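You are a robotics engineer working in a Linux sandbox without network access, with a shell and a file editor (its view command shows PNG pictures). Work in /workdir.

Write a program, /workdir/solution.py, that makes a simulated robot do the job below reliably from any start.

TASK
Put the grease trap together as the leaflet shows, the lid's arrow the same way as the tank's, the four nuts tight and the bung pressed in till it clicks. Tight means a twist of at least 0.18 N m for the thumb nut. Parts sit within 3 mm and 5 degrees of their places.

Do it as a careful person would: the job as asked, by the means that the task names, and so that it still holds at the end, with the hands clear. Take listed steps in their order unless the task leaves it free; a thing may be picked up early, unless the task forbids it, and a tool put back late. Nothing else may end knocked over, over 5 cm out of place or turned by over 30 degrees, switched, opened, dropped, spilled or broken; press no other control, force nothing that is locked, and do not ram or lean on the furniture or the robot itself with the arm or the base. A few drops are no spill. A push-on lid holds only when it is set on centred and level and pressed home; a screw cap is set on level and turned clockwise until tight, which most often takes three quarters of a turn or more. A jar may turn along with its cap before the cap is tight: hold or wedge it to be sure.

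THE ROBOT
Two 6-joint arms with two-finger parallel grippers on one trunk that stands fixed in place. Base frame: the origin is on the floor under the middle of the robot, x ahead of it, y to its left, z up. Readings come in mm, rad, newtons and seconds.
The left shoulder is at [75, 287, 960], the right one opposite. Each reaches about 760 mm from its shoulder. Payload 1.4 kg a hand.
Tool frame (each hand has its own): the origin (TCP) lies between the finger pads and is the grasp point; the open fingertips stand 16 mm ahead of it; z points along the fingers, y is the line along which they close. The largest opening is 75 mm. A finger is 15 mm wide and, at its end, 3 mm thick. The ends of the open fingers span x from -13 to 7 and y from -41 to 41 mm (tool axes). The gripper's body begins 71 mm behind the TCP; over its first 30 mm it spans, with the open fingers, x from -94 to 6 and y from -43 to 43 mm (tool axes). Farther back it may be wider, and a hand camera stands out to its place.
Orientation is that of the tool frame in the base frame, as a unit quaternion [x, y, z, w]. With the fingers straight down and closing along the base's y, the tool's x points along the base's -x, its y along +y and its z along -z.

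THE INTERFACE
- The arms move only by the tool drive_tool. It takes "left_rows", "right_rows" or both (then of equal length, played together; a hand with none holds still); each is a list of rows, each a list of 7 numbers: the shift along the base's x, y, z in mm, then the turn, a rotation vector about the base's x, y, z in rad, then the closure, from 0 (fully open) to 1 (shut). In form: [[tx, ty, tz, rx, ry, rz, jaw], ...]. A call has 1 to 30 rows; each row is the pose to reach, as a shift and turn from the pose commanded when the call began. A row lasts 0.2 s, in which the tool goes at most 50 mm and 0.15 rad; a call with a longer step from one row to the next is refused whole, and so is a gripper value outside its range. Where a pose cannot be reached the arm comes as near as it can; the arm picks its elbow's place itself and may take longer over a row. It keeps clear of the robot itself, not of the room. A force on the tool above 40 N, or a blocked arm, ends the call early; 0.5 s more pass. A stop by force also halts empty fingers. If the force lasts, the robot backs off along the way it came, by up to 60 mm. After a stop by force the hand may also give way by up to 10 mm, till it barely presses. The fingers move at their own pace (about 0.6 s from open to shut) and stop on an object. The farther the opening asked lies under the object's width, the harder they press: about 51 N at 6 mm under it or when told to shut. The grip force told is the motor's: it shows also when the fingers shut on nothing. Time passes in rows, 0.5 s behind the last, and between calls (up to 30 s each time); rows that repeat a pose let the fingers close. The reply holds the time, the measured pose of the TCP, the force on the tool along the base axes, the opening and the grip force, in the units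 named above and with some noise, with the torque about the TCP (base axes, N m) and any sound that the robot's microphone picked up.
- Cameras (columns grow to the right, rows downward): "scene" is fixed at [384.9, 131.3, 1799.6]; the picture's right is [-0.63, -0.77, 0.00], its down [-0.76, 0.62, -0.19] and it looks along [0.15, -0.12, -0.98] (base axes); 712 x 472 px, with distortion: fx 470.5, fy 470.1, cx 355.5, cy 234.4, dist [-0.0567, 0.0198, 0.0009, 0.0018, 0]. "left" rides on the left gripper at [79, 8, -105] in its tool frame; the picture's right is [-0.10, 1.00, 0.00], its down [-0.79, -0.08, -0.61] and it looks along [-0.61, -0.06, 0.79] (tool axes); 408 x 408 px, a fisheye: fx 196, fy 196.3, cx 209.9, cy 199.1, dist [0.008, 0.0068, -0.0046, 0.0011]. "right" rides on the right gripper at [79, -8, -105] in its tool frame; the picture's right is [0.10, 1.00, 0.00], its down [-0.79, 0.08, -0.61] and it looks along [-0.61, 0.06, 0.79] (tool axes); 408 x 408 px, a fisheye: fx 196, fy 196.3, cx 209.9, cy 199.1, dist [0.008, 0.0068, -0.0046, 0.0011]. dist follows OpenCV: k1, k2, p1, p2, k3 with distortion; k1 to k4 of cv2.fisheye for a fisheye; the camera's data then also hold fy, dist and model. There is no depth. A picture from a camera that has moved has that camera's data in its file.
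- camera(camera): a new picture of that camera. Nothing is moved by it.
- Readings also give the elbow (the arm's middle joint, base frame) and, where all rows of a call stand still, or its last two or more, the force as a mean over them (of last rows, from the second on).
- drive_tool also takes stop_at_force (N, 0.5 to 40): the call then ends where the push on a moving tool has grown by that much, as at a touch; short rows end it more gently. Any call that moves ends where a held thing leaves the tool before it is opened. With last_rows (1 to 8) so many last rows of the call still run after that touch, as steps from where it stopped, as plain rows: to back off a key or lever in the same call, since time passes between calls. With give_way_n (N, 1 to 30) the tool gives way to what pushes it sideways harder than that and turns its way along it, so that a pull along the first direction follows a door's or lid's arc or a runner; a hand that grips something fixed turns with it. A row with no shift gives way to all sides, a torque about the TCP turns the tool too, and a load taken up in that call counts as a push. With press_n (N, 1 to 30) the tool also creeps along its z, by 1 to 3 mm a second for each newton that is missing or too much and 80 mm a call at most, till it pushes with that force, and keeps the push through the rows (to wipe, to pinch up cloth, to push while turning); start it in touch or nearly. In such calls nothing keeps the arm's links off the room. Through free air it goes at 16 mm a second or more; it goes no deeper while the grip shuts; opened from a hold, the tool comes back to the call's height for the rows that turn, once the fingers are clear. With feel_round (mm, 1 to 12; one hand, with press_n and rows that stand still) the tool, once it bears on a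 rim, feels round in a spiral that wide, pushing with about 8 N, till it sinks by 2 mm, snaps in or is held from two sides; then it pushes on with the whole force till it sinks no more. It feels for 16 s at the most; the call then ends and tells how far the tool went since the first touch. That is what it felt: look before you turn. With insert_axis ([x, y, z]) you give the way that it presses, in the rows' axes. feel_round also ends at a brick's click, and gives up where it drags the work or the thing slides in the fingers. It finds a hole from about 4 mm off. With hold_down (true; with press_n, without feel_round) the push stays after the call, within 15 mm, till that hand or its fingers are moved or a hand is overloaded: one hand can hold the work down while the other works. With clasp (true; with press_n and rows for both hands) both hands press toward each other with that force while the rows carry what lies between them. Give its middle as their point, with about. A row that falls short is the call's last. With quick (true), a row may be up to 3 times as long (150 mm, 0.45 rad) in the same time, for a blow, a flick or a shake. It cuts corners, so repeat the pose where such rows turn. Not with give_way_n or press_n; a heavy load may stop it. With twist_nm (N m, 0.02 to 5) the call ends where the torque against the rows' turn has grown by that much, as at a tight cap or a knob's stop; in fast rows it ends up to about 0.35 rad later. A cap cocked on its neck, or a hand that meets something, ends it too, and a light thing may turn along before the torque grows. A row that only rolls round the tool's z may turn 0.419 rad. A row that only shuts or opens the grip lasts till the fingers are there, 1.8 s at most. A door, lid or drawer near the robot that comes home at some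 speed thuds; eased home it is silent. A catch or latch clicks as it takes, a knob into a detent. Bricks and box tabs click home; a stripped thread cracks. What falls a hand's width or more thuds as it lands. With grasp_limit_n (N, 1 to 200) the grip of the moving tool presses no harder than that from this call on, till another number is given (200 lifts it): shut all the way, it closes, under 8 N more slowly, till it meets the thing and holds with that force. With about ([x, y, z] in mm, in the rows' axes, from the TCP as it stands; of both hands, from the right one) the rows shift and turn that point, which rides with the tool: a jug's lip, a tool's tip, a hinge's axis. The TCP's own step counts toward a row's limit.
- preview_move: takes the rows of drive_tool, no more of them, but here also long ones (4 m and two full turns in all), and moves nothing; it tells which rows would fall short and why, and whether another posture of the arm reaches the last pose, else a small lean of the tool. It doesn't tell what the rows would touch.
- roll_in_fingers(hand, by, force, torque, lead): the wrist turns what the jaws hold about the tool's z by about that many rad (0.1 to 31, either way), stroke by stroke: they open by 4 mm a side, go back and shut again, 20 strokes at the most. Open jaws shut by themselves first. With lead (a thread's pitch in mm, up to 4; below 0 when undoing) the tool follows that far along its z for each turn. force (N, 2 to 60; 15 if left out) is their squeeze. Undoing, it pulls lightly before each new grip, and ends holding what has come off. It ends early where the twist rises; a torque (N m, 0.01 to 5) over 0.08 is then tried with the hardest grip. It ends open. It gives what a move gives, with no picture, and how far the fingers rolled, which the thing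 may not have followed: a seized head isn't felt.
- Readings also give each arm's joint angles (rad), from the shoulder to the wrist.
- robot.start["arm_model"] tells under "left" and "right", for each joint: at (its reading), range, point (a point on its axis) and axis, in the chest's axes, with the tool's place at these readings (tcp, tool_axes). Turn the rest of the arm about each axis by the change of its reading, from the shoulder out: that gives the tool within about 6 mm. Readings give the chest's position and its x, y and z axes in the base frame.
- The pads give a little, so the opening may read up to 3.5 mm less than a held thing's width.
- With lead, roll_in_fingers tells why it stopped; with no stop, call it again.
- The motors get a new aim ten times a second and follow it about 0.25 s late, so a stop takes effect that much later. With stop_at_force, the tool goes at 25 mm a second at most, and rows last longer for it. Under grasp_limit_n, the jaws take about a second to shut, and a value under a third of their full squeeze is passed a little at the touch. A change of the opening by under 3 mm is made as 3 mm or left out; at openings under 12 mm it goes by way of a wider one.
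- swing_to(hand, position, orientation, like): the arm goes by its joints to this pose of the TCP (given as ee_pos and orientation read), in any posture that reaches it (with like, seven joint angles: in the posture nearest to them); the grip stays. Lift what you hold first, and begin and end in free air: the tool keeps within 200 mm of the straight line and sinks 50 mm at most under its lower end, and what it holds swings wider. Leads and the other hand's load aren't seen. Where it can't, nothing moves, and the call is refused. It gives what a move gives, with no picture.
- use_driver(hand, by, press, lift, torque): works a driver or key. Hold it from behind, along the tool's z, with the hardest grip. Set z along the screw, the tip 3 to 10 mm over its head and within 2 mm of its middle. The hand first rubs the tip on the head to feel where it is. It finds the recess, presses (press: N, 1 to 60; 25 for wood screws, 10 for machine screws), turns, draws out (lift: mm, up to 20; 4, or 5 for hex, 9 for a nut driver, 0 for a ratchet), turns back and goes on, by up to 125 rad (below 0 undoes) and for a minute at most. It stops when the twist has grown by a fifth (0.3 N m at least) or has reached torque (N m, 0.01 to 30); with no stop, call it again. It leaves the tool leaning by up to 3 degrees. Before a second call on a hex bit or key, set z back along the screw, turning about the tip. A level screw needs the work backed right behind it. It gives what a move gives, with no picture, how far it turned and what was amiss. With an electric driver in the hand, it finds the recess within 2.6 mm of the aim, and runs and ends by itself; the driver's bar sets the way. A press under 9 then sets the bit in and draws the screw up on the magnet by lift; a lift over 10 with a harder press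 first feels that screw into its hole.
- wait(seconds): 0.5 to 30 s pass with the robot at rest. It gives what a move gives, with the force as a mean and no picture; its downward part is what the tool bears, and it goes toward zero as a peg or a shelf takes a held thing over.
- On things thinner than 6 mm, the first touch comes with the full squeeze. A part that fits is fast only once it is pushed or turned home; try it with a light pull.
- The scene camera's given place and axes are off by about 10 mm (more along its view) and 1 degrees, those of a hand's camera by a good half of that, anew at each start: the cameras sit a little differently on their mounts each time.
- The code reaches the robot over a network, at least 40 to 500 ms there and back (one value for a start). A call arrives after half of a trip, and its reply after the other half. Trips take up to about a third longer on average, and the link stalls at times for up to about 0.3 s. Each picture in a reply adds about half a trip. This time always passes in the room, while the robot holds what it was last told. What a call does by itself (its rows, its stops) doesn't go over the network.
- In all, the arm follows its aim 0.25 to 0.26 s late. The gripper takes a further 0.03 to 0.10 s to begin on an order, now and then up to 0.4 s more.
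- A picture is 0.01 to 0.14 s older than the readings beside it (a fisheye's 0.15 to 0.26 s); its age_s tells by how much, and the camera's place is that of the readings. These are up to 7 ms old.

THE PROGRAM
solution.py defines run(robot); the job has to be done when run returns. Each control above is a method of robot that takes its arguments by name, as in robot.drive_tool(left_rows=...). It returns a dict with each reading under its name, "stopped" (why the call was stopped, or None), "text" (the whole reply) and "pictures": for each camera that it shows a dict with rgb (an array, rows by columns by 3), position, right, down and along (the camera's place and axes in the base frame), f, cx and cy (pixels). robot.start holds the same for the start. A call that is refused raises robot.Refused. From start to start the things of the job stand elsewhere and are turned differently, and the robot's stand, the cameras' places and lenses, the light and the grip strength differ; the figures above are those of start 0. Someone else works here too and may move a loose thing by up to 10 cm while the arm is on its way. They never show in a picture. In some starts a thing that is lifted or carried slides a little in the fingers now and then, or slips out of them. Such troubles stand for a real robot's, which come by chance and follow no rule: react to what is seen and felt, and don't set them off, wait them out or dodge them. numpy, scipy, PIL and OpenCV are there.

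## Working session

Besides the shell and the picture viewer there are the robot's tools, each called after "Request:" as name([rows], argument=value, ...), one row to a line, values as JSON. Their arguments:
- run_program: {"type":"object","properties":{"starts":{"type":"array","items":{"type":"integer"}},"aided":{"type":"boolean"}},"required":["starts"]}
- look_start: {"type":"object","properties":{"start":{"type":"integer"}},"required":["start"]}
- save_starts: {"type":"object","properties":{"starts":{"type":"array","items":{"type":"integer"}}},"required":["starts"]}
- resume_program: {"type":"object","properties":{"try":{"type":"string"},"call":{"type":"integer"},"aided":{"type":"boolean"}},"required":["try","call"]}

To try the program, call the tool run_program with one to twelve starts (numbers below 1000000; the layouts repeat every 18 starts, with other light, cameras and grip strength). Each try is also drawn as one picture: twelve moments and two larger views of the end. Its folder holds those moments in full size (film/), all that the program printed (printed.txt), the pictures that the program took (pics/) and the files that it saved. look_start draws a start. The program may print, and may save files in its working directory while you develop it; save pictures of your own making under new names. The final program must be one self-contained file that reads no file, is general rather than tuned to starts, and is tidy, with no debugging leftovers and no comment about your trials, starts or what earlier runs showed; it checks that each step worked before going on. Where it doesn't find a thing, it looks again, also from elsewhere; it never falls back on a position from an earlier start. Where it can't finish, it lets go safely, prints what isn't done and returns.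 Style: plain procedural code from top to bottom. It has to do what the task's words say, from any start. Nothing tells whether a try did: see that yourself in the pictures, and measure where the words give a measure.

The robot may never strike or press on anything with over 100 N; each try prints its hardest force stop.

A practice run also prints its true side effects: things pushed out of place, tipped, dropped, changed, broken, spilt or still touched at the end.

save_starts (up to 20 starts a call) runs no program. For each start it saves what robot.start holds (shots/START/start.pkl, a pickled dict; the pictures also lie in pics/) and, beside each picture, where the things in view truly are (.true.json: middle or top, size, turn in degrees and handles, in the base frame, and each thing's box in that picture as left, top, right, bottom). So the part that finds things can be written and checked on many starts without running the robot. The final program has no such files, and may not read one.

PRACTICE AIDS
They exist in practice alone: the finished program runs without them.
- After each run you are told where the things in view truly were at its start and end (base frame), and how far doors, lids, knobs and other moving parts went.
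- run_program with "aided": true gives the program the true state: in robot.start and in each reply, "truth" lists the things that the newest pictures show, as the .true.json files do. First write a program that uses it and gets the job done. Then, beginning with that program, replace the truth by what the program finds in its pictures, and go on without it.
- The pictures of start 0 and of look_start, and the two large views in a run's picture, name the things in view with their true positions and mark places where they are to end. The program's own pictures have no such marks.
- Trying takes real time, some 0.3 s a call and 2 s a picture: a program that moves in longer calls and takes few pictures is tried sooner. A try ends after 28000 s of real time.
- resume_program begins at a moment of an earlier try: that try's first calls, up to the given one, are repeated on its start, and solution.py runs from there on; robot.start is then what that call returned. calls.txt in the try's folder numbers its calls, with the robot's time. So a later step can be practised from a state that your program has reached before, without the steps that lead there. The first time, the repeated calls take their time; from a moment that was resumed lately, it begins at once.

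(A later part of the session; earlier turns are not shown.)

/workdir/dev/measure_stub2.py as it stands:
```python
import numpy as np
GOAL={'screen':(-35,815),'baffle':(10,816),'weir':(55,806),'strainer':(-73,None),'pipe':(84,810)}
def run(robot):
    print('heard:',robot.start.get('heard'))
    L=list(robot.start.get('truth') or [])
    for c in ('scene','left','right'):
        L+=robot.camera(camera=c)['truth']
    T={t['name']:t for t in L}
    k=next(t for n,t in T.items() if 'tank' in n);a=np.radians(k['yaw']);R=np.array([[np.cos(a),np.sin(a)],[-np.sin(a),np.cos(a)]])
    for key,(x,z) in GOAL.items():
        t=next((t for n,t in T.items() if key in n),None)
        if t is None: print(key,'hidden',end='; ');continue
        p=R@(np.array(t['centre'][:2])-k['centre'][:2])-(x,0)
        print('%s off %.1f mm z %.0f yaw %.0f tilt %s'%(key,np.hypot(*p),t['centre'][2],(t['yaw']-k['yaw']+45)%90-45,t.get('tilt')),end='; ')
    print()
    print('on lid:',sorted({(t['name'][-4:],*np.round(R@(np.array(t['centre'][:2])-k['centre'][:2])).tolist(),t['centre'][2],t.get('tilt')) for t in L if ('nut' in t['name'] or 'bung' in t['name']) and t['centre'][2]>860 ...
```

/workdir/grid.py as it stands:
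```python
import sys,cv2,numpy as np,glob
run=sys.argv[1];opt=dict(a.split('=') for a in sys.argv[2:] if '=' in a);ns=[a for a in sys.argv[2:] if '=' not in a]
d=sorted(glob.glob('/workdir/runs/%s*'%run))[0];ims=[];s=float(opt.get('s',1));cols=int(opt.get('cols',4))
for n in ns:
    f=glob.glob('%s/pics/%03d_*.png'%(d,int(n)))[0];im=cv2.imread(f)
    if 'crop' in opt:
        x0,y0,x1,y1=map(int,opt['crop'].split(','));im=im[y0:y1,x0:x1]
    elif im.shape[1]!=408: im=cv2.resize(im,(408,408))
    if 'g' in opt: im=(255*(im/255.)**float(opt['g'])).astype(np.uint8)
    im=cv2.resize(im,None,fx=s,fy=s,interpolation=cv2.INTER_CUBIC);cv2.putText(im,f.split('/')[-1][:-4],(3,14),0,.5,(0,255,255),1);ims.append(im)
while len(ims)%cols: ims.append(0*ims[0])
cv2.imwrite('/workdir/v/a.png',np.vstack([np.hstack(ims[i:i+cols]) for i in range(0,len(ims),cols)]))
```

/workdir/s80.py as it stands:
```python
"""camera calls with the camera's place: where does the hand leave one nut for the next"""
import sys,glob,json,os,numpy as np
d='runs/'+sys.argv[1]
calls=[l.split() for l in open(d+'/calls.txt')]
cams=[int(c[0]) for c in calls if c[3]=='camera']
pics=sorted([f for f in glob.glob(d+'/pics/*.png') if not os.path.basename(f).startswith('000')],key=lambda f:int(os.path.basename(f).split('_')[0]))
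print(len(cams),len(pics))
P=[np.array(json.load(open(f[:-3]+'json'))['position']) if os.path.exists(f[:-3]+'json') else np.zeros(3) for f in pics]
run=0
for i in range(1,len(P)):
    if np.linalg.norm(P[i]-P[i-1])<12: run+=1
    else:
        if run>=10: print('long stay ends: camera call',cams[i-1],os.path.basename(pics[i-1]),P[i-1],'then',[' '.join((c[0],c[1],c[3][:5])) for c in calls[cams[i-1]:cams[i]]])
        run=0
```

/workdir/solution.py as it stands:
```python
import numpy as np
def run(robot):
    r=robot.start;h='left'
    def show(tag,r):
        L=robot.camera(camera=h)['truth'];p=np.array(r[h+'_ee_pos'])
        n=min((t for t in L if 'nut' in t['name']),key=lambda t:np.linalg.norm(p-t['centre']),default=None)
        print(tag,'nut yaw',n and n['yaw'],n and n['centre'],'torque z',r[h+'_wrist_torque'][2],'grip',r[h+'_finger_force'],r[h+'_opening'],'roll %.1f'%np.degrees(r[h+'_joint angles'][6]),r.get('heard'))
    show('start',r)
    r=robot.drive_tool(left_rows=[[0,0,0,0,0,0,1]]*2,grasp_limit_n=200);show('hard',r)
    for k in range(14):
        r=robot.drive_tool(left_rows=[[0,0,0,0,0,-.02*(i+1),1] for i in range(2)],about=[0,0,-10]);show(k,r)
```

```bash
cd /workdir && cp solution.py dev/torque_stub.py && cp dev/measure_stub2.py solution.py && python3 s78.py 110 && cp v/a.png v/b.png; python3 s80.py 110_start294 | cut -c1-120; python3 s80.py 110_start297 | cut -c1-120
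```

```text
runs/110_start286 295 12542 [460.4 432.2 904.2] last blue 295
runs/110_start289 296 13388 [439.5 411.1 913.7] last blue 296
runs/110_start290 293 177 [ 383.5  390.2 1031.5] last blue 293
runs/110_start291 253 14806 [457.9 407.3 912.4] last blue 253
runs/110_start292 268 16049 [424.4 405.5 913. ] last blue 268
runs/110_start293 313 2082 [446.2 -59.8 880. ] last blue 359
runs/110_start294 334 981 [444.  -70.6 896.7] last blue 334
runs/110_start295 279 14929 [420.8 431.3 912. ] last blue 279
runs/110_start296 268 10202 [472.3 449.1 907. ] last blue 268
runs/110_start297 499 2188 [450.2 -67.8 889.1] last blue 499
runs/110_start299 303 2151 [ 466.7 -195.1  956.9] last blue 303
runs/110_start306 318 2151 [436.3 -94.8 889.9] last blue 367
313 313
long stay ends: camera call 451 498_left.png [467.4   1.7 923. ] then ['452 665.5 drive', '453 666.9 drive', '454 668.6 
long stay ends: camera call 554 604_right.png [ 578.9 -259.2  934.6] then ['555 792.1 drive', '556 792.8 drive', '557 79
long stay ends: camera call 643 696_right.png [ 564.9 -253.9  925.5] then ['644 936.1 drive', '645 936.9 drive', '646 93
long stay ends: camera call 763 820_right.png [ 498.3 -233.3  986. ] then ['764 1128.9 drive', '765 1132.1 drive', '766 
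long stay ends: camera call 863 923_left.png [420.9 -12.4 952. ] then ['864 1314.7 drive', '865 1316.0 drive', '866 1317
long stay ends: camera call 938 999_right.png [ 461.7 -173.7  946.8] then ['939 1381.4 drive', '940 1382.6 drive', '941 
372 372
long stay ends: camera call 625 678_left.png [469.7  32.1 923.7] then ['626 932.6 drive', '627 933.5 drive', '628 936.1 
long stay ends: camera call 879 938_right.png [ 550.  -260.8  921.6] then ['880 1286.3 drive', '881 1289.0 drive', '882 
long stay ends: camera call 1009 1071_right.png [ 499.8 -249.5  978. ] then ['1010 1497.7 drive', '1011 1498.5 drive', '
long stay ends: camera call 1140 1205_right.png [495.1 -69.8 921.7] then ['1141 1715.7 drive', '1142 1717.2 drive', '114
long stay ends: camera call 1207 1272_right.png [ 460.6 -191.5  946.2] then ['1208 1780.6 drive', '1209 1781.8 drive', '
```

View /workdir/v/b.png

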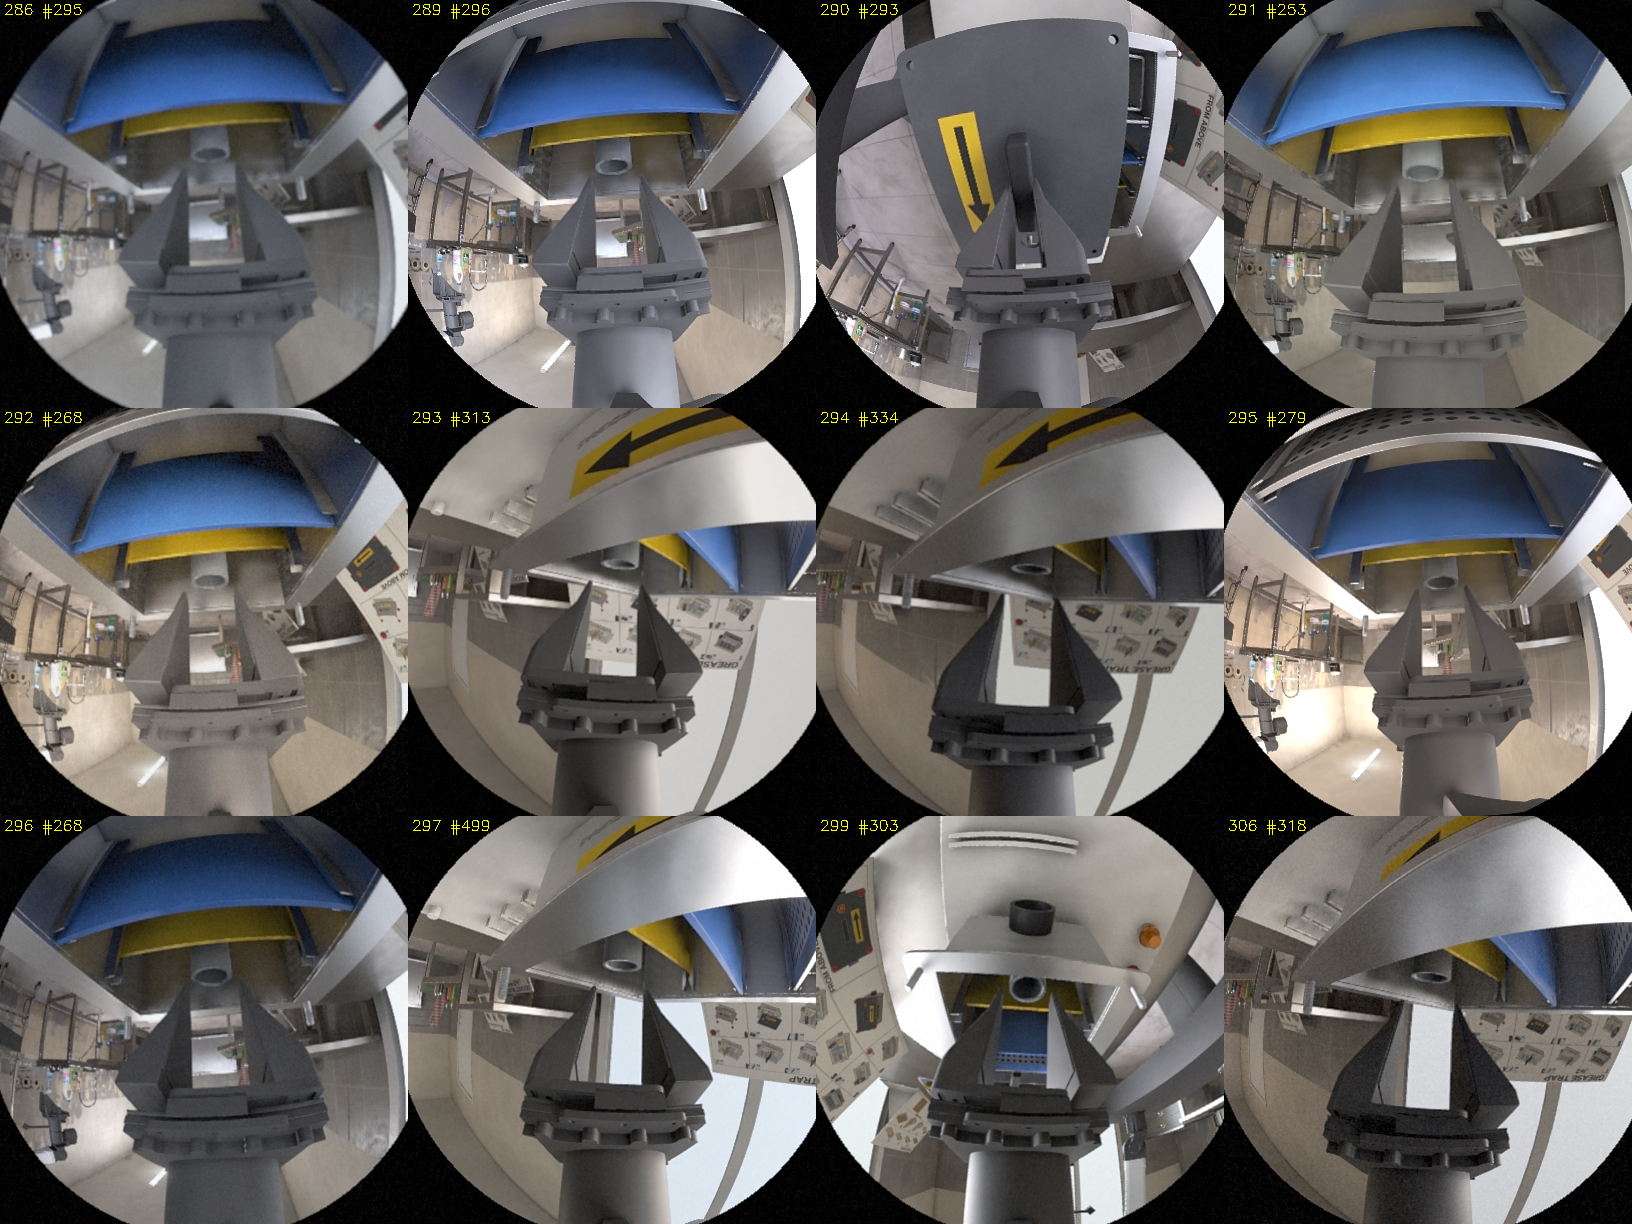

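Request:
resume_program(try="110_start297", call=490, aided=true)

```text
start 297: the program ran to its end; ended at 716 s after 3 calls; force stops 0; side effects: none; picture: runs/112_start297/film.png
truly, at the start (base frame, mm): grease trap tank middle [569.0, -61.0, 818.0], turned -93.0 degrees; perforated screen middle [579.0, -352.0, 797.0], turned -93.0 degrees; arched baffle middle [584.0, -252.0, 798.0], turned -93.0 degrees; low weir middle [581.0, -302.0, 788.0], turned -93.0 degrees; crumb strainer middle [442.0, -270.0, 798.0], turned -3.0 degrees; outlet pipe middle [436.0, -380.0, 792.0], turned -93.0 degrees; trap lid middle [541.0, 202.0, 768.0], turned -3.0 degrees; thumb nut middle [429.0, 71.0, 761.0], turned -93.0 degrees; thumb nut middle [426.0, 11.0, 761.0], turned -93.0 degrees; thumb nut middle [423.0, -49.0, 761.0], turned -93.0 degrees; thumb nut middle [420.0, -109.0, 761.0], turned -93.0 degrees; inspection bung middle [417.0, -169.0, 765.0], turned -93.0 degrees; white parts board middle [527.0, -59.0, 754.0], turned -93.0 degrees
truly, at the end (base frame, mm): grease trap tank middle [547.0, -58.0, 818.0], turned -80.0 degrees; outlet pipe middle [562.0, -140.0, 810.0], turned -107.0 degrees; trap lid middle [547.0, -58.0, 881.0], turned -80.0 degrees; thumb nut middle [429.0, 71.0, 761.0], turned -93.0 degrees; thumb nut middle [426.0, 11.0, 761.0], turned -93.0 degrees; thumb nut middle [423.0, -49.0, 761.0], turned -93.0 degrees; thumb nut middle [420.0, -109.0, 761.0], turned -93.0 degrees; inspection bung middle [417.0, -169.0, 765.0], turned -93.0 degrees; white parts board middle [527.0, -59.0, 754.0], turned -93.0 degrees
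heard: None
screen off 0.5 mm z 815 yaw 0 tilt 0; baffle off 1.5 mm z 816 yaw 0 tilt 0; weir off 1.2 mm z 806 yaw 0 tilt 0; strainer off 0.7 mm z 816 yaw -1 tilt 0; pipe off 0.8 mm z 810 yaw -27 tilt 0; 
on lid: []
```

Request:
resume_program(try="110_start286", call=285, aided=true)

```text
start 286: the program ran to its end; ended at 418 s after 3 calls; force stops 0; side effects: gt lid is still touched; picture: runs/113_start286/film.png
truly, at the start (base frame, mm): grease trap tank middle [489.0, 391.0, 818.0], turned -48.0 degrees; perforated screen middle [702.0, 193.0, 797.0], turned -48.0 degrees; arched baffle middle [635.0, 267.0, 798.0], turned -48.0 degrees; low weir middle [668.0, 230.0, 788.0], turned -48.0 degrees; crumb strainer middle [547.0, 154.0, 798.0], turned 42.0 degrees; outlet pipe middle [621.0, 72.0, 792.0], turned -48.0 degrees; trap lid middle [281.0, 556.0, 768.0], turned 42.0 degrees; thumb nut middle [296.0, 385.0, 761.0], turned -48.0 degrees; thumb nut middle [336.0, 340.0, 761.0], turned -48.0 degrees; thumb nut middle [377.0, 296.0, 761.0], turned -48.0 degrees; thumb nut middle [417.0, 252.0, 761.0], turned -48.0 degrees; inspection bung middle [458.0, 207.0, 765.0], turned -48.0 degrees; white parts board middle [458.0, 363.0, 754.0], turned -48.0 degrees; grease trap leaflet middle [620.0, 603.0, 873.0], turned -43.0 degrees; tart middle [200.0, 741.0, 754.0], turned -168.0 degrees
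truly, at the end (base frame, mm): grease trap tank middle [489.0, 391.0, 818.0], turned -48.0 degrees; outlet pipe middle [545.0, 330.0, 810.0], turned -78.0 degrees; trap lid middle [489.0, 392.0, 900.0], turned -47.0 degrees; thumb nut middle [336.0, 340.0, 761.0], turned -48.0 degrees; thumb nut middle [377.0, 296.0, 761.0], turned -48.0 degrees; thumb nut middle [417.0, 252.0, 761.0], turned -48.0 degrees; inspection bung middle [458.0, 207.0, 765.0], turned -48.0 degrees; white parts board middle [458.0, 363.0, 754.0], turned -48.0 degrees; grease trap leaflet middle [620.0, 603.0, 873.0], turned -43.0 degrees
heard: None
screen off 0.6 mm z 815 yaw 0 tilt 0; baffle off 0.5 mm z 816 yaw 0 tilt 0; weir off 0.9 mm z 806 yaw 1 tilt 0; strainer off 1.4 mm z 816 yaw 0 tilt 0; pipe off 1.4 mm z 810 yaw -30 tilt 0; 
on lid: []
```

Request:
resume_program(try="110_start289", call=286, aided=true)

```text
start 289: the program ran to its end; ended at 411 s after 3 calls; force stops 0; side effects: gt lid is still touched; picture: runs/114_start289/film.png
truly, at the start (base frame, mm): grease trap tank middle [463.0, 373.0, 818.0], turned -46.0 degrees; perforated screen middle [682.0, 182.0, 797.0], turned -46.0 degrees; arched baffle middle [613.0, 254.0, 798.0], turned -46.0 degrees; low weir middle [648.0, 218.0, 788.0], turned -46.0 degrees; crumb strainer middle [529.0, 137.0, 798.0], turned 44.0 degrees; outlet pipe middle [606.0, 59.0, 792.0], turned -46.0 degrees; trap lid middle [250.0, 531.0, 768.0], turned 44.0 degrees; thumb nut middle [270.0, 360.0, 761.0], turned -46.0 degrees; thumb nut middle [312.0, 317.0, 761.0], turned -46.0 degrees; thumb nut middle [354.0, 274.0, 761.0], turned -46.0 degrees; thumb nut middle [396.0, 231.0, 761.0], turned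 -46.0 degrees; inspection bung middle [438.0, 188.0, 765.0], turned -46.0 degrees; white parts board middle [433.0, 344.0, 754.0], turned -46.0 degrees; tart middle [200.0, 741.0, 754.0], turned -168.0 degrees; grease trap leaflet middle [604.0, 667.0, 873.0], turned -30.0 degrees; tart middle [260.0, 801.0, 754.0], turned -54.0 degrees
truly, at the end (base frame, mm): grease trap tank middle [463.0, 373.0, 818.0], turned -46.0 degrees; trap lid middle [463.0, 373.0, 901.0], turned -46.0 degrees; thumb nut middle [270.0, 360.0, 761.0], turned -46.0 degrees; thumb nut middle [312.0, 317.0, 761.0], turned -46.0 degrees; thumb nut middle [354.0, 274.0, 761.0], turned -46.0 degrees; thumb nut middle [396.0, 231.0, 761.0], turned -46.0 degrees; inspection bung middle [438.0, 188.0, 765.0], turned -46.0 degrees; white parts board middle [433.0, 344.0, 754.0], turned -46.0 degrees; grease trap leaflet middle [604.0, 667.0, 873.0], turned -30.0 degrees
heard: None
screen off 1.4 mm z 815 yaw 0 tilt 0; baffle off 0.2 mm z 816 yaw 0 tilt 0; weir off 0.5 mm z 806 yaw 0 tilt 0; strainer off 1.4 mm z 816 yaw 1 tilt 0; pipe off 0.6 mm z 810 yaw -15 tilt 0; 
on lid: []
```

Request:
resume_program(try="110_start290", call=293, aided=true)

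```text
start 290: the program ran to its end; ended at 475 s after 3 calls; force stops 0; side effects: gt lid is still touched; picture: runs/115_start290/film.png
truly, at the start (base frame, mm): grease trap tank middle [470.0, 382.0, 818.0], turned -41.0 degrees; perforated screen middle [703.0, 208.0, 797.0], turned -41.0 degrees; arched baffle middle [628.0, 275.0, 798.0], turned -41.0 degrees; low weir middle [666.0, 241.0, 788.0], turned -41.0 degrees; crumb strainer middle [554.0, 152.0, 798.0], turned 49.0 degrees; outlet pipe middle [637.0, 79.0, 792.0], turned -41.0 degrees; trap lid middle [246.0, 524.0, 768.0], turned 49.0 degrees; thumb nut middle [279.0, 354.0, 761.0], turned -41.0 degrees; thumb nut middle [324.0, 315.0, 761.0], turned -41.0 degrees; thumb nut middle [369.0, 275.0, 761.0], turned -41.0 degrees; thumb nut middle [414.0, 235.0, 761.0], turned -41.0 degrees; inspection bung middle [459.0, 196.0, 765.0], turned -41.0 degrees; white parts board middle [442.0, 351.0, 754.0], turned -41.0 degrees
truly, at the end (base frame, mm): grease trap tank middle [470.0, 382.0, 818.0], turned -41.0 degrees; outlet pipe middle [533.0, 326.0, 810.0], turned -57.0 degrees; trap lid middle [470.0, 383.0, 888.0], turned -42.0 degrees; thumb nut middle [279.0, 354.0, 761.0], turned -41.0 degrees; thumb nut middle [324.0, 315.0, 761.0], turned -41.0 degrees; thumb nut middle [369.0, 275.0, 761.0], turned -41.0 degrees; thumb nut middle [414.0, 235.0, 761.0], turned -41.0 degrees; inspection bung middle [459.0, 196.0, 765.0], turned -41.0 degrees; white parts board middle [442.0, 350.0, 754.0], turned -41.0 degrees; grease trap leaflet middle [545.0, 650.0, 873.0], turned -48.0 degrees
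heard: None
screen off 0.6 mm z 815 yaw 0 tilt 0; baffle off 0.8 mm z 816 yaw 0 tilt 0; weir off 0.5 mm z 806 yaw 0 tilt 0; strainer off 1.1 mm z 816 yaw -1 tilt 0; pipe off 1.0 mm z 810 yaw -16 tilt 0; 
on lid: []
```

Request:
resume_program(try="110_start291", call=245, aided=true)

```text
start 291: the program ran to its end; ended at 409 s after 3 calls; force stops 0; side effects: gt lid is still touched; picture: runs/116_start291/film.png
truly, at the start (base frame, mm): grease trap tank middle [480.0, 370.0, 818.0], turned -51.0 degrees; perforated screen middle [682.0, 161.0, 797.0], turned -51.0 degrees; arched baffle middle [619.0, 238.0, 798.0], turned -51.0 degrees; low weir middle [651.0, 200.0, 788.0], turned -51.0 degrees; crumb strainer middle [526.0, 129.0, 798.0], turned 39.0 degrees; outlet pipe middle [596.0, 44.0, 792.0], turned -51.0 degrees; trap lid middle [281.0, 545.0, 768.0], turned 39.0 degrees; thumb nut middle [287.0, 373.0, 761.0], turned -51.0 degrees; thumb nut middle [325.0, 327.0, 761.0], turned -51.0 degrees; thumb nut middle [363.0, 280.0, 761.0], turned -51.0 degrees; thumb nut middle [401.0, 234.0, 761.0], turned -51.0 degrees; inspection bung middle [439.0, 188.0, 765.0], turned -51.0 degrees; white parts board middle [447.0, 343.0, 754.0], turned -51.0 degrees
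truly, at the end (base frame, mm): grease trap tank middle [480.0, 370.0, 818.0], turned -51.0 degrees; trap lid middle [480.0, 371.0, 897.0], turned -51.0 degrees; thumb nut middle [287.0, 373.0, 761.0], turned -51.0 degrees; thumb nut middle [325.0, 327.0, 761.0], turned -51.0 degrees; thumb nut middle [363.0, 280.0, 761.0], turned -51.0 degrees; thumb nut middle [401.0, 234.0, 761.0], turned -51.0 degrees; inspection bung middle [439.0, 188.0, 765.0], turned -51.0 degrees; white parts board middle [447.0, 343.0, 754.0], turned -51.0 degrees; grease trap leaflet middle [600.0, 668.0, 873.0], turned -37.0 degrees
heard: None
screen off 1.5 mm z 815 yaw 0 tilt 0; baffle off 0.4 mm z 816 yaw 0 tilt 0; weir off 0.5 mm z 806 yaw 1 tilt 0; strainer off 1.3 mm z 816 yaw 1 tilt 0; pipe off 0.3 mm z 810 yaw -31 tilt 0; 
on lid: []
```

Request:
resume_program(try="110_start293", call=305, aided=true)

```text
start 293: the program ran to its end; ended at 448 s after 3 calls; force stops 0; side effects: gt lid is still touched; picture: runs/117_start293/film.png
truly, at the start (base frame, mm): grease trap tank middle [561.0, -44.0, 818.0], turned -90.0 degrees; perforated screen middle [585.0, -334.0, 797.0], turned -90.0 degrees; arched baffle middle [585.0, -234.0, 798.0], turned -90.0 degrees; low weir middle [585.0, -284.0, 788.0], turned -90.0 degrees; crumb strainer middle [444.0, -259.0, 798.0], turned 0.0 degrees; outlet pipe middle [444.0, -369.0, 792.0], turned -90.0 degrees; trap lid middle [519.0, 218.0, 768.0], turned 0.0 degrees; thumb nut middle [414.0, 81.0, 761.0], turned -90.0 degrees; thumb nut middle [414.0, 21.0, 761.0], turned -90.0 degrees; thumb nut middle [414.0, -39.0, 761.0], turned -90.0 degrees; thumb nut middle [414.0, -99.0, 761.0], turned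 -90.0 degrees; inspection bung middle [414.0, -159.0, 765.0], turned -90.0 degrees; white parts board middle [519.0, -44.0, 754.0], turned -90.0 degrees
truly, at the end (base frame, mm): grease trap tank middle [541.0, -41.0, 818.0], turned -79.0 degrees; outlet pipe middle [558.0, -124.0, 810.0], turned -109.0 degrees; trap lid middle [542.0, -41.0, 881.0], turned -79.0 degrees; thumb nut middle [414.0, 81.0, 761.0], turned -90.0 degrees; thumb nut middle [414.0, 21.0, 761.0], turned -90.0 degrees; thumb nut middle [414.0, -39.0, 761.0], turned -90.0 degrees; thumb nut middle [414.0, -99.0, 761.0], turned -90.0 degrees; inspection bung middle [414.0, -159.0, 765.0], turned -90.0 degrees; white parts board middle [519.0, -44.0, 754.0], turned -90.0 degrees; grease trap leaflet middle [842.0, -166.0, 873.0], turned -110.0 degrees; tart middle [666.0, 383.0, 754.0], turned 147.0 degrees
heard: None
screen off 1.7 mm z 815 yaw 0 tilt 0; baffle off 0.2 mm z 816 yaw 0 tilt 0; weir off 0.5 mm z 806 yaw 1 tilt 0; strainer off 0.7 mm z 816 yaw 1 tilt 0; pipe off 1.1 mm z 810 yaw -30 tilt 0; 
on lid: []
```

Request:
resume_program(try="110_start292", call=644, aided=true)

```text
start 292: the program ran to its end; ended at 1028 s after 3 calls; force stops 0; side effects: gt nut is still touched; picture: runs/118_start292/film.png
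truly, at the start (base frame, mm): grease trap tank middle [446.0, 362.0, 818.0], turned -46.0 degrees; perforated screen middle [665.0, 171.0, 797.0], turned -46.0 degrees; arched baffle middle [595.0, 243.0, 798.0], turned -46.0 degrees; low weir middle [630.0, 207.0, 788.0], turned -46.0 degrees; crumb strainer middle [511.0, 127.0, 798.0], turned 44.0 degrees; outlet pipe middle [588.0, 48.0, 792.0], turned -46.0 degrees; trap lid middle [233.0, 521.0, 768.0], turned 44.0 degrees; thumb nut middle [253.0, 350.0, 761.0], turned -46.0 degrees; thumb nut middle [295.0, 307.0, 761.0], turned -46.0 degrees; thumb nut middle [337.0, 264.0, 761.0], turned -46.0 degrees; thumb nut middle [378.0, 221.0, 761.0], turned -46.0 degrees; inspection bung middle [420.0, 177.0, 765.0], turned -46.0 degrees; white parts board middle [415.0, 333.0, 754.0], turned -46.0 degrees
truly, at the end (base frame, mm): grease trap tank middle [445.0, 362.0, 818.0], turned -46.0 degrees; outlet pipe middle [503.0, 302.0, 810.0], turned -62.0 degrees; trap lid middle [445.0, 362.0, 881.0], turned -46.0 degrees; thumb nut middle [253.0, 350.0, 761.0], turned -46.0 degrees; thumb nut middle [467.0, 233.0, 880.0], turned -61.0 degrees; thumb nut middle [573.0, 336.0, 880.0], turned -42.0 degrees; thumb nut middle [423.0, 491.0, 880.0], turned -21.0 degrees; inspection bung middle [420.0, 177.0, 765.0], turned -46.0 degrees; white parts board middle [415.0, 333.0, 754.0], turned -46.0 degrees; grease trap leaflet middle [740.0, 555.0, 873.0], turned -51.0 degrees
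heard: None
screen off 0.9 mm z 815 yaw 0 tilt 0; baffle off 0.2 mm z 816 yaw 0 tilt 0; weir off 1.0 mm z 806 yaw 0 tilt 0; strainer off 0.9 mm z 816 yaw 0 tilt 0; pipe off 0.6 mm z 810 yaw -16 tilt 0; 
on lid: [(' nut', -108.0, 74.0, 880.0, 0), (' nut', 108.0, -74.0, 880.0, 0), (' nut', 108.0, 74.0, 880.0, 0)]
```

Request:
resume_program(try="110_start294", call=324, aided=true)

```text
start 294: the program ran to its end; ended at 449 s after 3 calls; force stops 0; side effects: gt lid is still touched; picture: runs/119_start294/film.png
truly, at the start (base frame, mm): grease trap tank middle [584.0, -67.0, 818.0], turned -95.0 degrees; perforated screen middle [583.0, -358.0, 797.0], turned -95.0 degrees; arched baffle middle [592.0, -258.0, 798.0], turned -95.0 degrees; low weir middle [588.0, -308.0, 788.0], turned -95.0 degrees; crumb strainer middle [449.0, -271.0, 798.0], turned -5.0 degrees; outlet pipe middle [440.0, -381.0, 792.0], turned -95.0 degrees; trap lid middle [564.0, 198.0, 768.0], turned -5.0 degrees; thumb nut middle [448.0, 70.0, 761.0], turned -95.0 degrees; thumb nut middle [443.0, 10.0, 761.0], turned -95.0 degrees; thumb nut middle [438.0, -50.0, 761.0], turned -95.0 degrees; thumb nut middle [433.0, -109.0, 761.0], turned -95.0 degrees; inspection bung middle [428.0, -169.0, 765.0], turned -95.0 degrees; white parts board middle [542.0, -63.0, 754.0], turned -95.0 degrees
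truly, at the end (base frame, mm): grease trap tank middle [547.0, -61.0, 818.0], turned -74.0 degrees; outlet pipe middle [571.0, -141.0, 810.0], turned -118.0 degrees; trap lid middle [548.0, -60.0, 887.0], turned -74.0 degrees; thumb nut middle [448.0, 70.0, 761.0], turned -95.0 degrees; thumb nut middle [443.0, 10.0, 761.0], turned -95.0 degrees; thumb nut middle [438.0, -50.0, 761.0], turned -95.0 degrees; thumb nut middle [433.0, -109.0, 761.0], turned -95.0 degrees; inspection bung middle [428.0, -169.0, 765.0], turned -95.0 degrees; white parts board middle [542.0, -64.0, 754.0], turned -95.0 degrees; grease trap leaflet middle [879.0, -91.0, 873.0], turned -105.0 degrees
heard: None
screen off 0.7 mm z 815 yaw 0 tilt 0; baffle off 0.7 mm z 816 yaw 0 tilt 0; weir off 2.0 mm z 806 yaw 0 tilt 0; strainer off 2.0 mm z 816 yaw -1 tilt 0; pipe off 1.1 mm z 810 yaw -44 tilt 0; 
on lid: []
```

Request:
resume_program(try="110_start295", call=270, aided=true)

```text
start 295: the program ran to its end; ended at 390 s after 3 calls; force stops 0; side effects: gt lid is still touched; picture: runs/120_start295/film.png
truly, at the start (base frame, mm): grease trap tank middle [451.0, 395.0, 818.0], turned -43.0 degrees; perforated screen middle [679.0, 215.0, 797.0], turned -43.0 degrees; arched baffle middle [606.0, 283.0, 798.0], turned -43.0 degrees; low weir middle [643.0, 249.0, 788.0], turned -43.0 degrees; crumb strainer middle [528.0, 163.0, 798.0], turned 47.0 degrees; outlet pipe middle [609.0, 88.0, 792.0], turned -43.0 degrees; trap lid middle [230.0, 543.0, 768.0], turned 47.0 degrees; thumb nut middle [259.0, 372.0, 761.0], turned -43.0 degrees; thumb nut middle [303.0, 332.0, 761.0], turned -43.0 degrees; thumb nut middle [347.0, 291.0, 761.0],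 turned -43.0 degrees; thumb nut middle [391.0, 250.0, 761.0], turned -43.0 degrees; inspection bung middle [435.0, 209.0, 765.0], turned -43.0 degrees; white parts board middle [422.0, 364.0, 754.0], turned -43.0 degrees; tart middle [200.0, 741.0, 754.0], turned -168.0 degrees
truly, at the end (base frame, mm): grease trap tank middle [450.0, 395.0, 818.0], turned -43.0 degrees; trap lid middle [450.0, 396.0, 895.0], turned -43.0 degrees; thumb nut middle [259.0, 372.0, 761.0], turned -43.0 degrees; thumb nut middle [303.0, 331.0, 761.0], turned -43.0 degrees; thumb nut middle [347.0, 291.0, 761.0], turned -43.0 degrees; thumb nut middle [391.0, 250.0, 761.0], turned -43.0 degrees; inspection bung middle [435.0, 209.0, 765.0], turned -43.0 degrees; white parts board middle [422.0, 364.0, 754.0], turned -43.0 degrees; grease trap leaflet middle [651.0, 618.0, 873.0], turned -32.0 degrees
heard: None
screen off 1.1 mm z 815 yaw 0 tilt 0; baffle off 0.7 mm z 816 yaw 0 tilt 0; weir off 0.9 mm z 806 yaw 0 tilt 0; strainer off 0.4 mm z 816 yaw -1 tilt 0; pipe off 0.9 mm z 810 yaw -15 tilt 0; 
on lid: []
```

Request:
resume_program(try="110_start296", call=260, aided=true)

```text
start 296: the program ran to its end; ended at 424 s after 3 calls; force stops 0; side effects: gt lid is still touched; picture: runs/121_start296/film.png
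truly, at the start (base frame, mm): grease trap tank middle [491.0, 412.0, 818.0], turned -50.0 degrees; perforated screen middle [698.0, 207.0, 797.0], turned -50.0 degrees; arched baffle middle [633.0, 283.0, 798.0], turned -50.0 degrees; low weir middle [665.0, 245.0, 788.0], turned -50.0 degrees; crumb strainer middle [542.0, 173.0, 798.0], turned 40.0 degrees; outlet pipe middle [613.0, 89.0, 792.0], turned -50.0 degrees; trap lid middle [289.0, 584.0, 768.0], turned 40.0 degrees; thumb nut middle [298.0, 412.0, 761.0], turned -50.0 degrees; thumb nut middle [337.0, 366.0, 761.0], turned -50.0 degrees; thumb nut middle [376.0, 321.0, 761.0], turned -50.0 degrees; thumb nut middle [415.0, 275.0, 761.0], turned -50.0 degrees; inspection bung middle [454.0, 229.0, 765.0], turned -50.0 degrees; white parts board middle [459.0, 385.0, 754.0], turned -50.0 degrees
truly, at the end (base frame, mm): grease trap tank middle [491.0, 412.0, 818.0], turned -50.0 degrees; outlet pipe middle [546.0, 348.0, 810.0], turned -80.0 degrees; trap lid middle [492.0, 413.0, 887.0], turned -50.0 degrees; thumb nut middle [337.0, 366.0, 761.0], turned -50.0 degrees; thumb nut middle [376.0, 321.0, 761.0], turned -50.0 degrees; thumb nut middle [415.0, 275.0, 761.0], turned -50.0 degrees; inspection bung middle [454.0, 229.0, 765.0], turned -50.0 degrees; white parts board middle [459.0, 385.0, 754.0], turned -50.0 degrees; grease trap leaflet middle [641.0, 686.0, 873.0], turned -45.0 degrees
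heard: None
screen off 1.0 mm z 815 yaw 0 tilt 0; baffle off 0.7 mm z 816 yaw 0 tilt 0; weir off 0.7 mm z 806 yaw 0 tilt 0; strainer off 1.4 mm z 816 yaw 1 tilt 0; pipe off 1.1 mm z 810 yaw -30 tilt 0; 
on lid: []
```

Request:
resume_program(try="110_start299", call=295, aided=true)

```text
start 299: the program ran to its end; ended at 467 s after 3 calls; force stops 0; side effects: gt lid is still touched; picture: runs/122_start299/film.png
truly, at the start (base frame, mm): grease trap tank middle [445.0, -15.0, 818.0], turned -87.0 degrees; perforated screen middle [486.0, -303.0, 797.0], turned -87.0 degrees; arched baffle middle [480.0, -203.0, 798.0], turned -87.0 degrees; low weir middle [483.0, -253.0, 788.0], turned -87.0 degrees; crumb strainer middle [341.0, -237.0, 798.0], turned 3.0 degrees; outlet pipe middle [347.0, -346.0, 792.0], turned -87.0 degrees; trap lid middle [388.0, 244.0, 768.0], turned 3.0 degrees; thumb nut middle [291.0, 101.0, 761.0], turned -87.0 degrees; thumb nut middle [295.0, 41.0, 761.0], turned -87.0 degrees; thumb nut middle [298.0, -19.0, 761.0], turned -87.0 degrees; thumb nut middle [302.0, -79.0, 761.0], turned -87.0 degrees; inspection bung middle [305.0, -138.0, 765.0], turned -87.0 degrees; white parts board middle [403.0, -18.0, 754.0], turned -87.0 degrees
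truly, at the end (base frame, mm): grease trap tank middle [445.0, -15.0, 818.0], turned -87.0 degrees; outlet pipe middle [450.0, -99.0, 810.0], turned 18.0 degrees; trap lid middle [446.0, -16.0, 882.0], turned -87.0 degrees; thumb nut middle [291.0, 101.0, 761.0], turned -87.0 degrees; thumb nut middle [295.0, 41.0, 761.0], turned -87.0 degrees; thumb nut middle [298.0, -19.0, 761.0], turned -87.0 degrees; thumb nut middle [301.0, -79.0, 761.0], turned -87.0 degrees; inspection bung middle [305.0, -138.0, 765.0], turned -87.0 degrees; white parts board middle [403.0, -18.0, 754.0], turned -87.0 degrees; grease trap leaflet middle [767.0, 2.0, 873.0], turned -97.0 degrees
truly, parts that move: pizza box left front ear turns from 90 (shut) to 0 (open) degrees: -0 at the start, -0 to -0 on the way, -0 at the end
heard: None
screen off 1.0 mm z 815 yaw 0 tilt 0; baffle off 1.5 mm z 816 yaw 0 tilt 0; weir off 0.1 mm z 806 yaw 0 tilt 0; strainer off 0.2 mm z 816 yaw -1 tilt 0; pipe off 0.6 mm z 810 yaw 15 tilt 0; 
on lid: []
```

Request:
resume_program(try="110_start306", call=310, aided=true)

```text
start 306: the program ran to its end; ended at 449 s after 3 calls; force stops 0; side effects: gt lid is still touched; picture: runs/123_start306/film.png
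truly, at the start (base frame, mm): grease trap tank middle [565.0, -80.0, 818.0], turned -93.0 degrees; perforated screen middle [575.0, -371.0, 797.0], turned -93.0 degrees; arched baffle middle [580.0, -271.0, 798.0], turned -93.0 degrees; low weir middle [578.0, -321.0, 788.0], turned -93.0 degrees; crumb strainer middle [438.0, -290.0, 798.0], turned -3.0 degrees; outlet pipe middle [433.0, -400.0, 792.0], turned -93.0 degrees; trap lid middle [534.0, 183.0, 768.0], turned -3.0 degrees; thumb nut middle [423.0, 51.0, 761.0], turned -93.0 degrees; thumb nut middle [421.0, -9.0, 761.0], turned -93.0 degrees; thumb nut middle [418.0, -69.0, 761.0], turned -93.0 degrees; thumb nut middle [415.0, -129.0, 761.0], turned -93.0 degrees; inspection bung middle [413.0, -189.0, 765.0], turned -93.0 degrees; white parts board middle [523.0, -78.0, 754.0], turned -93.0 degrees
truly, at the end (base frame, mm): grease trap tank middle [531.0, -76.0, 818.0], turned -73.0 degrees; outlet pipe middle [556.0, -156.0, 810.0], turned -103.0 degrees; trap lid middle [532.0, -75.0, 887.0], turned -73.0 degrees; thumb nut middle [423.0, 51.0, 761.0], turned -93.0 degrees; thumb nut middle [420.0, -9.0, 761.0], turned -93.0 degrees; thumb nut middle [418.0, -69.0, 761.0], turned -93.0 degrees; thumb nut middle [415.0, -129.0, 761.0], turned -93.0 degrees; inspection bung middle [412.0, -189.0, 765.0], turned -93.0 degrees; white parts board middle [522.0, -79.0, 754.0], turned -93.0 degrees; grease trap leaflet middle [908.0, -10.0, 873.0], turned -102.0 degrees
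heard: None
screen off 0.5 mm z 815 yaw 0 tilt 0; baffle off 0.6 mm z 816 yaw 0 tilt 0; weir off 1.2 mm z 806 yaw 0 tilt 0; strainer off 1.4 mm z 816 yaw 0 tilt 0; pipe off 0.6 mm z 810 yaw -30 tilt 0; 
on lid: []
```

```bash
cd /workdir && cp final_v3.py solution.py && cmp solution.py runs/110_start306/solution.py && echo "solution.py == the file run in batch 110" && python3 -m py_compile solution.py && grep -c -E "truth|pickle|imwrite|#dev|open\(" solution.py; 
N=$(ls runs/110_start294/pics | grep -E "right.png" | cut -d_ -f1 | sort -n | awk '$1>=590 && $1<=632' | tr '\n' ' '); python3 grid.py 110_start294 $N crop=110,70,310,270 s=1 cols=8 g=0.7; cp v/a.png v/b.png
N=$(ls runs/110_start297/pics | grep -E "right.png|left.png" | cut -d_ -f1 | sort -n | awk '$1>=345 && $1<=500' | awk 'NR%2==1' | tr '\n' ' '); python3 grid.py 110_start297 $N crop=104,50,304,250 s=1 cols=8 g=0.7; python3 -c "
import cv2,numpy as np
cv2.imwrite('v/a.png',np.vstack([cv2.imread('v/b.png'),np.full((20,1600,3),255,np.uint8),cv2.imread('v/a.png')]))"
```

```text
solution.py == the file run in batch 110
0
```

View /workdir/v/a.png

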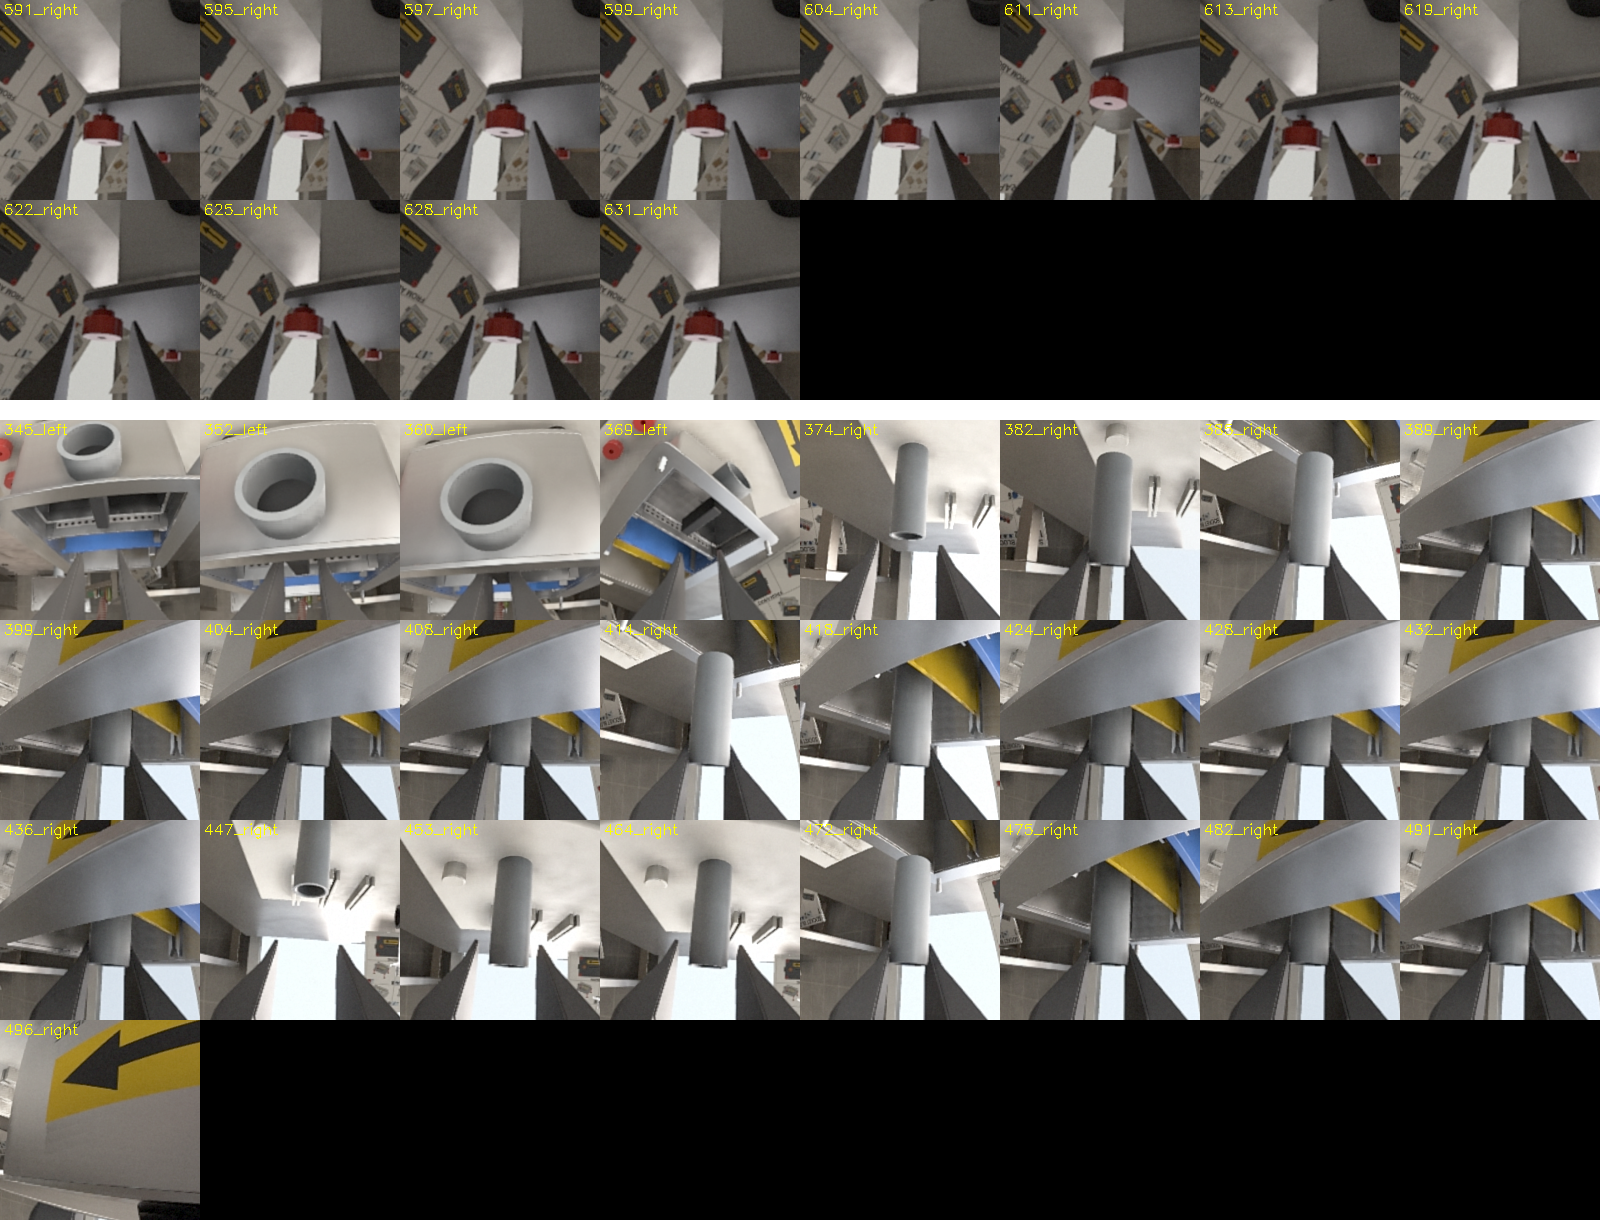

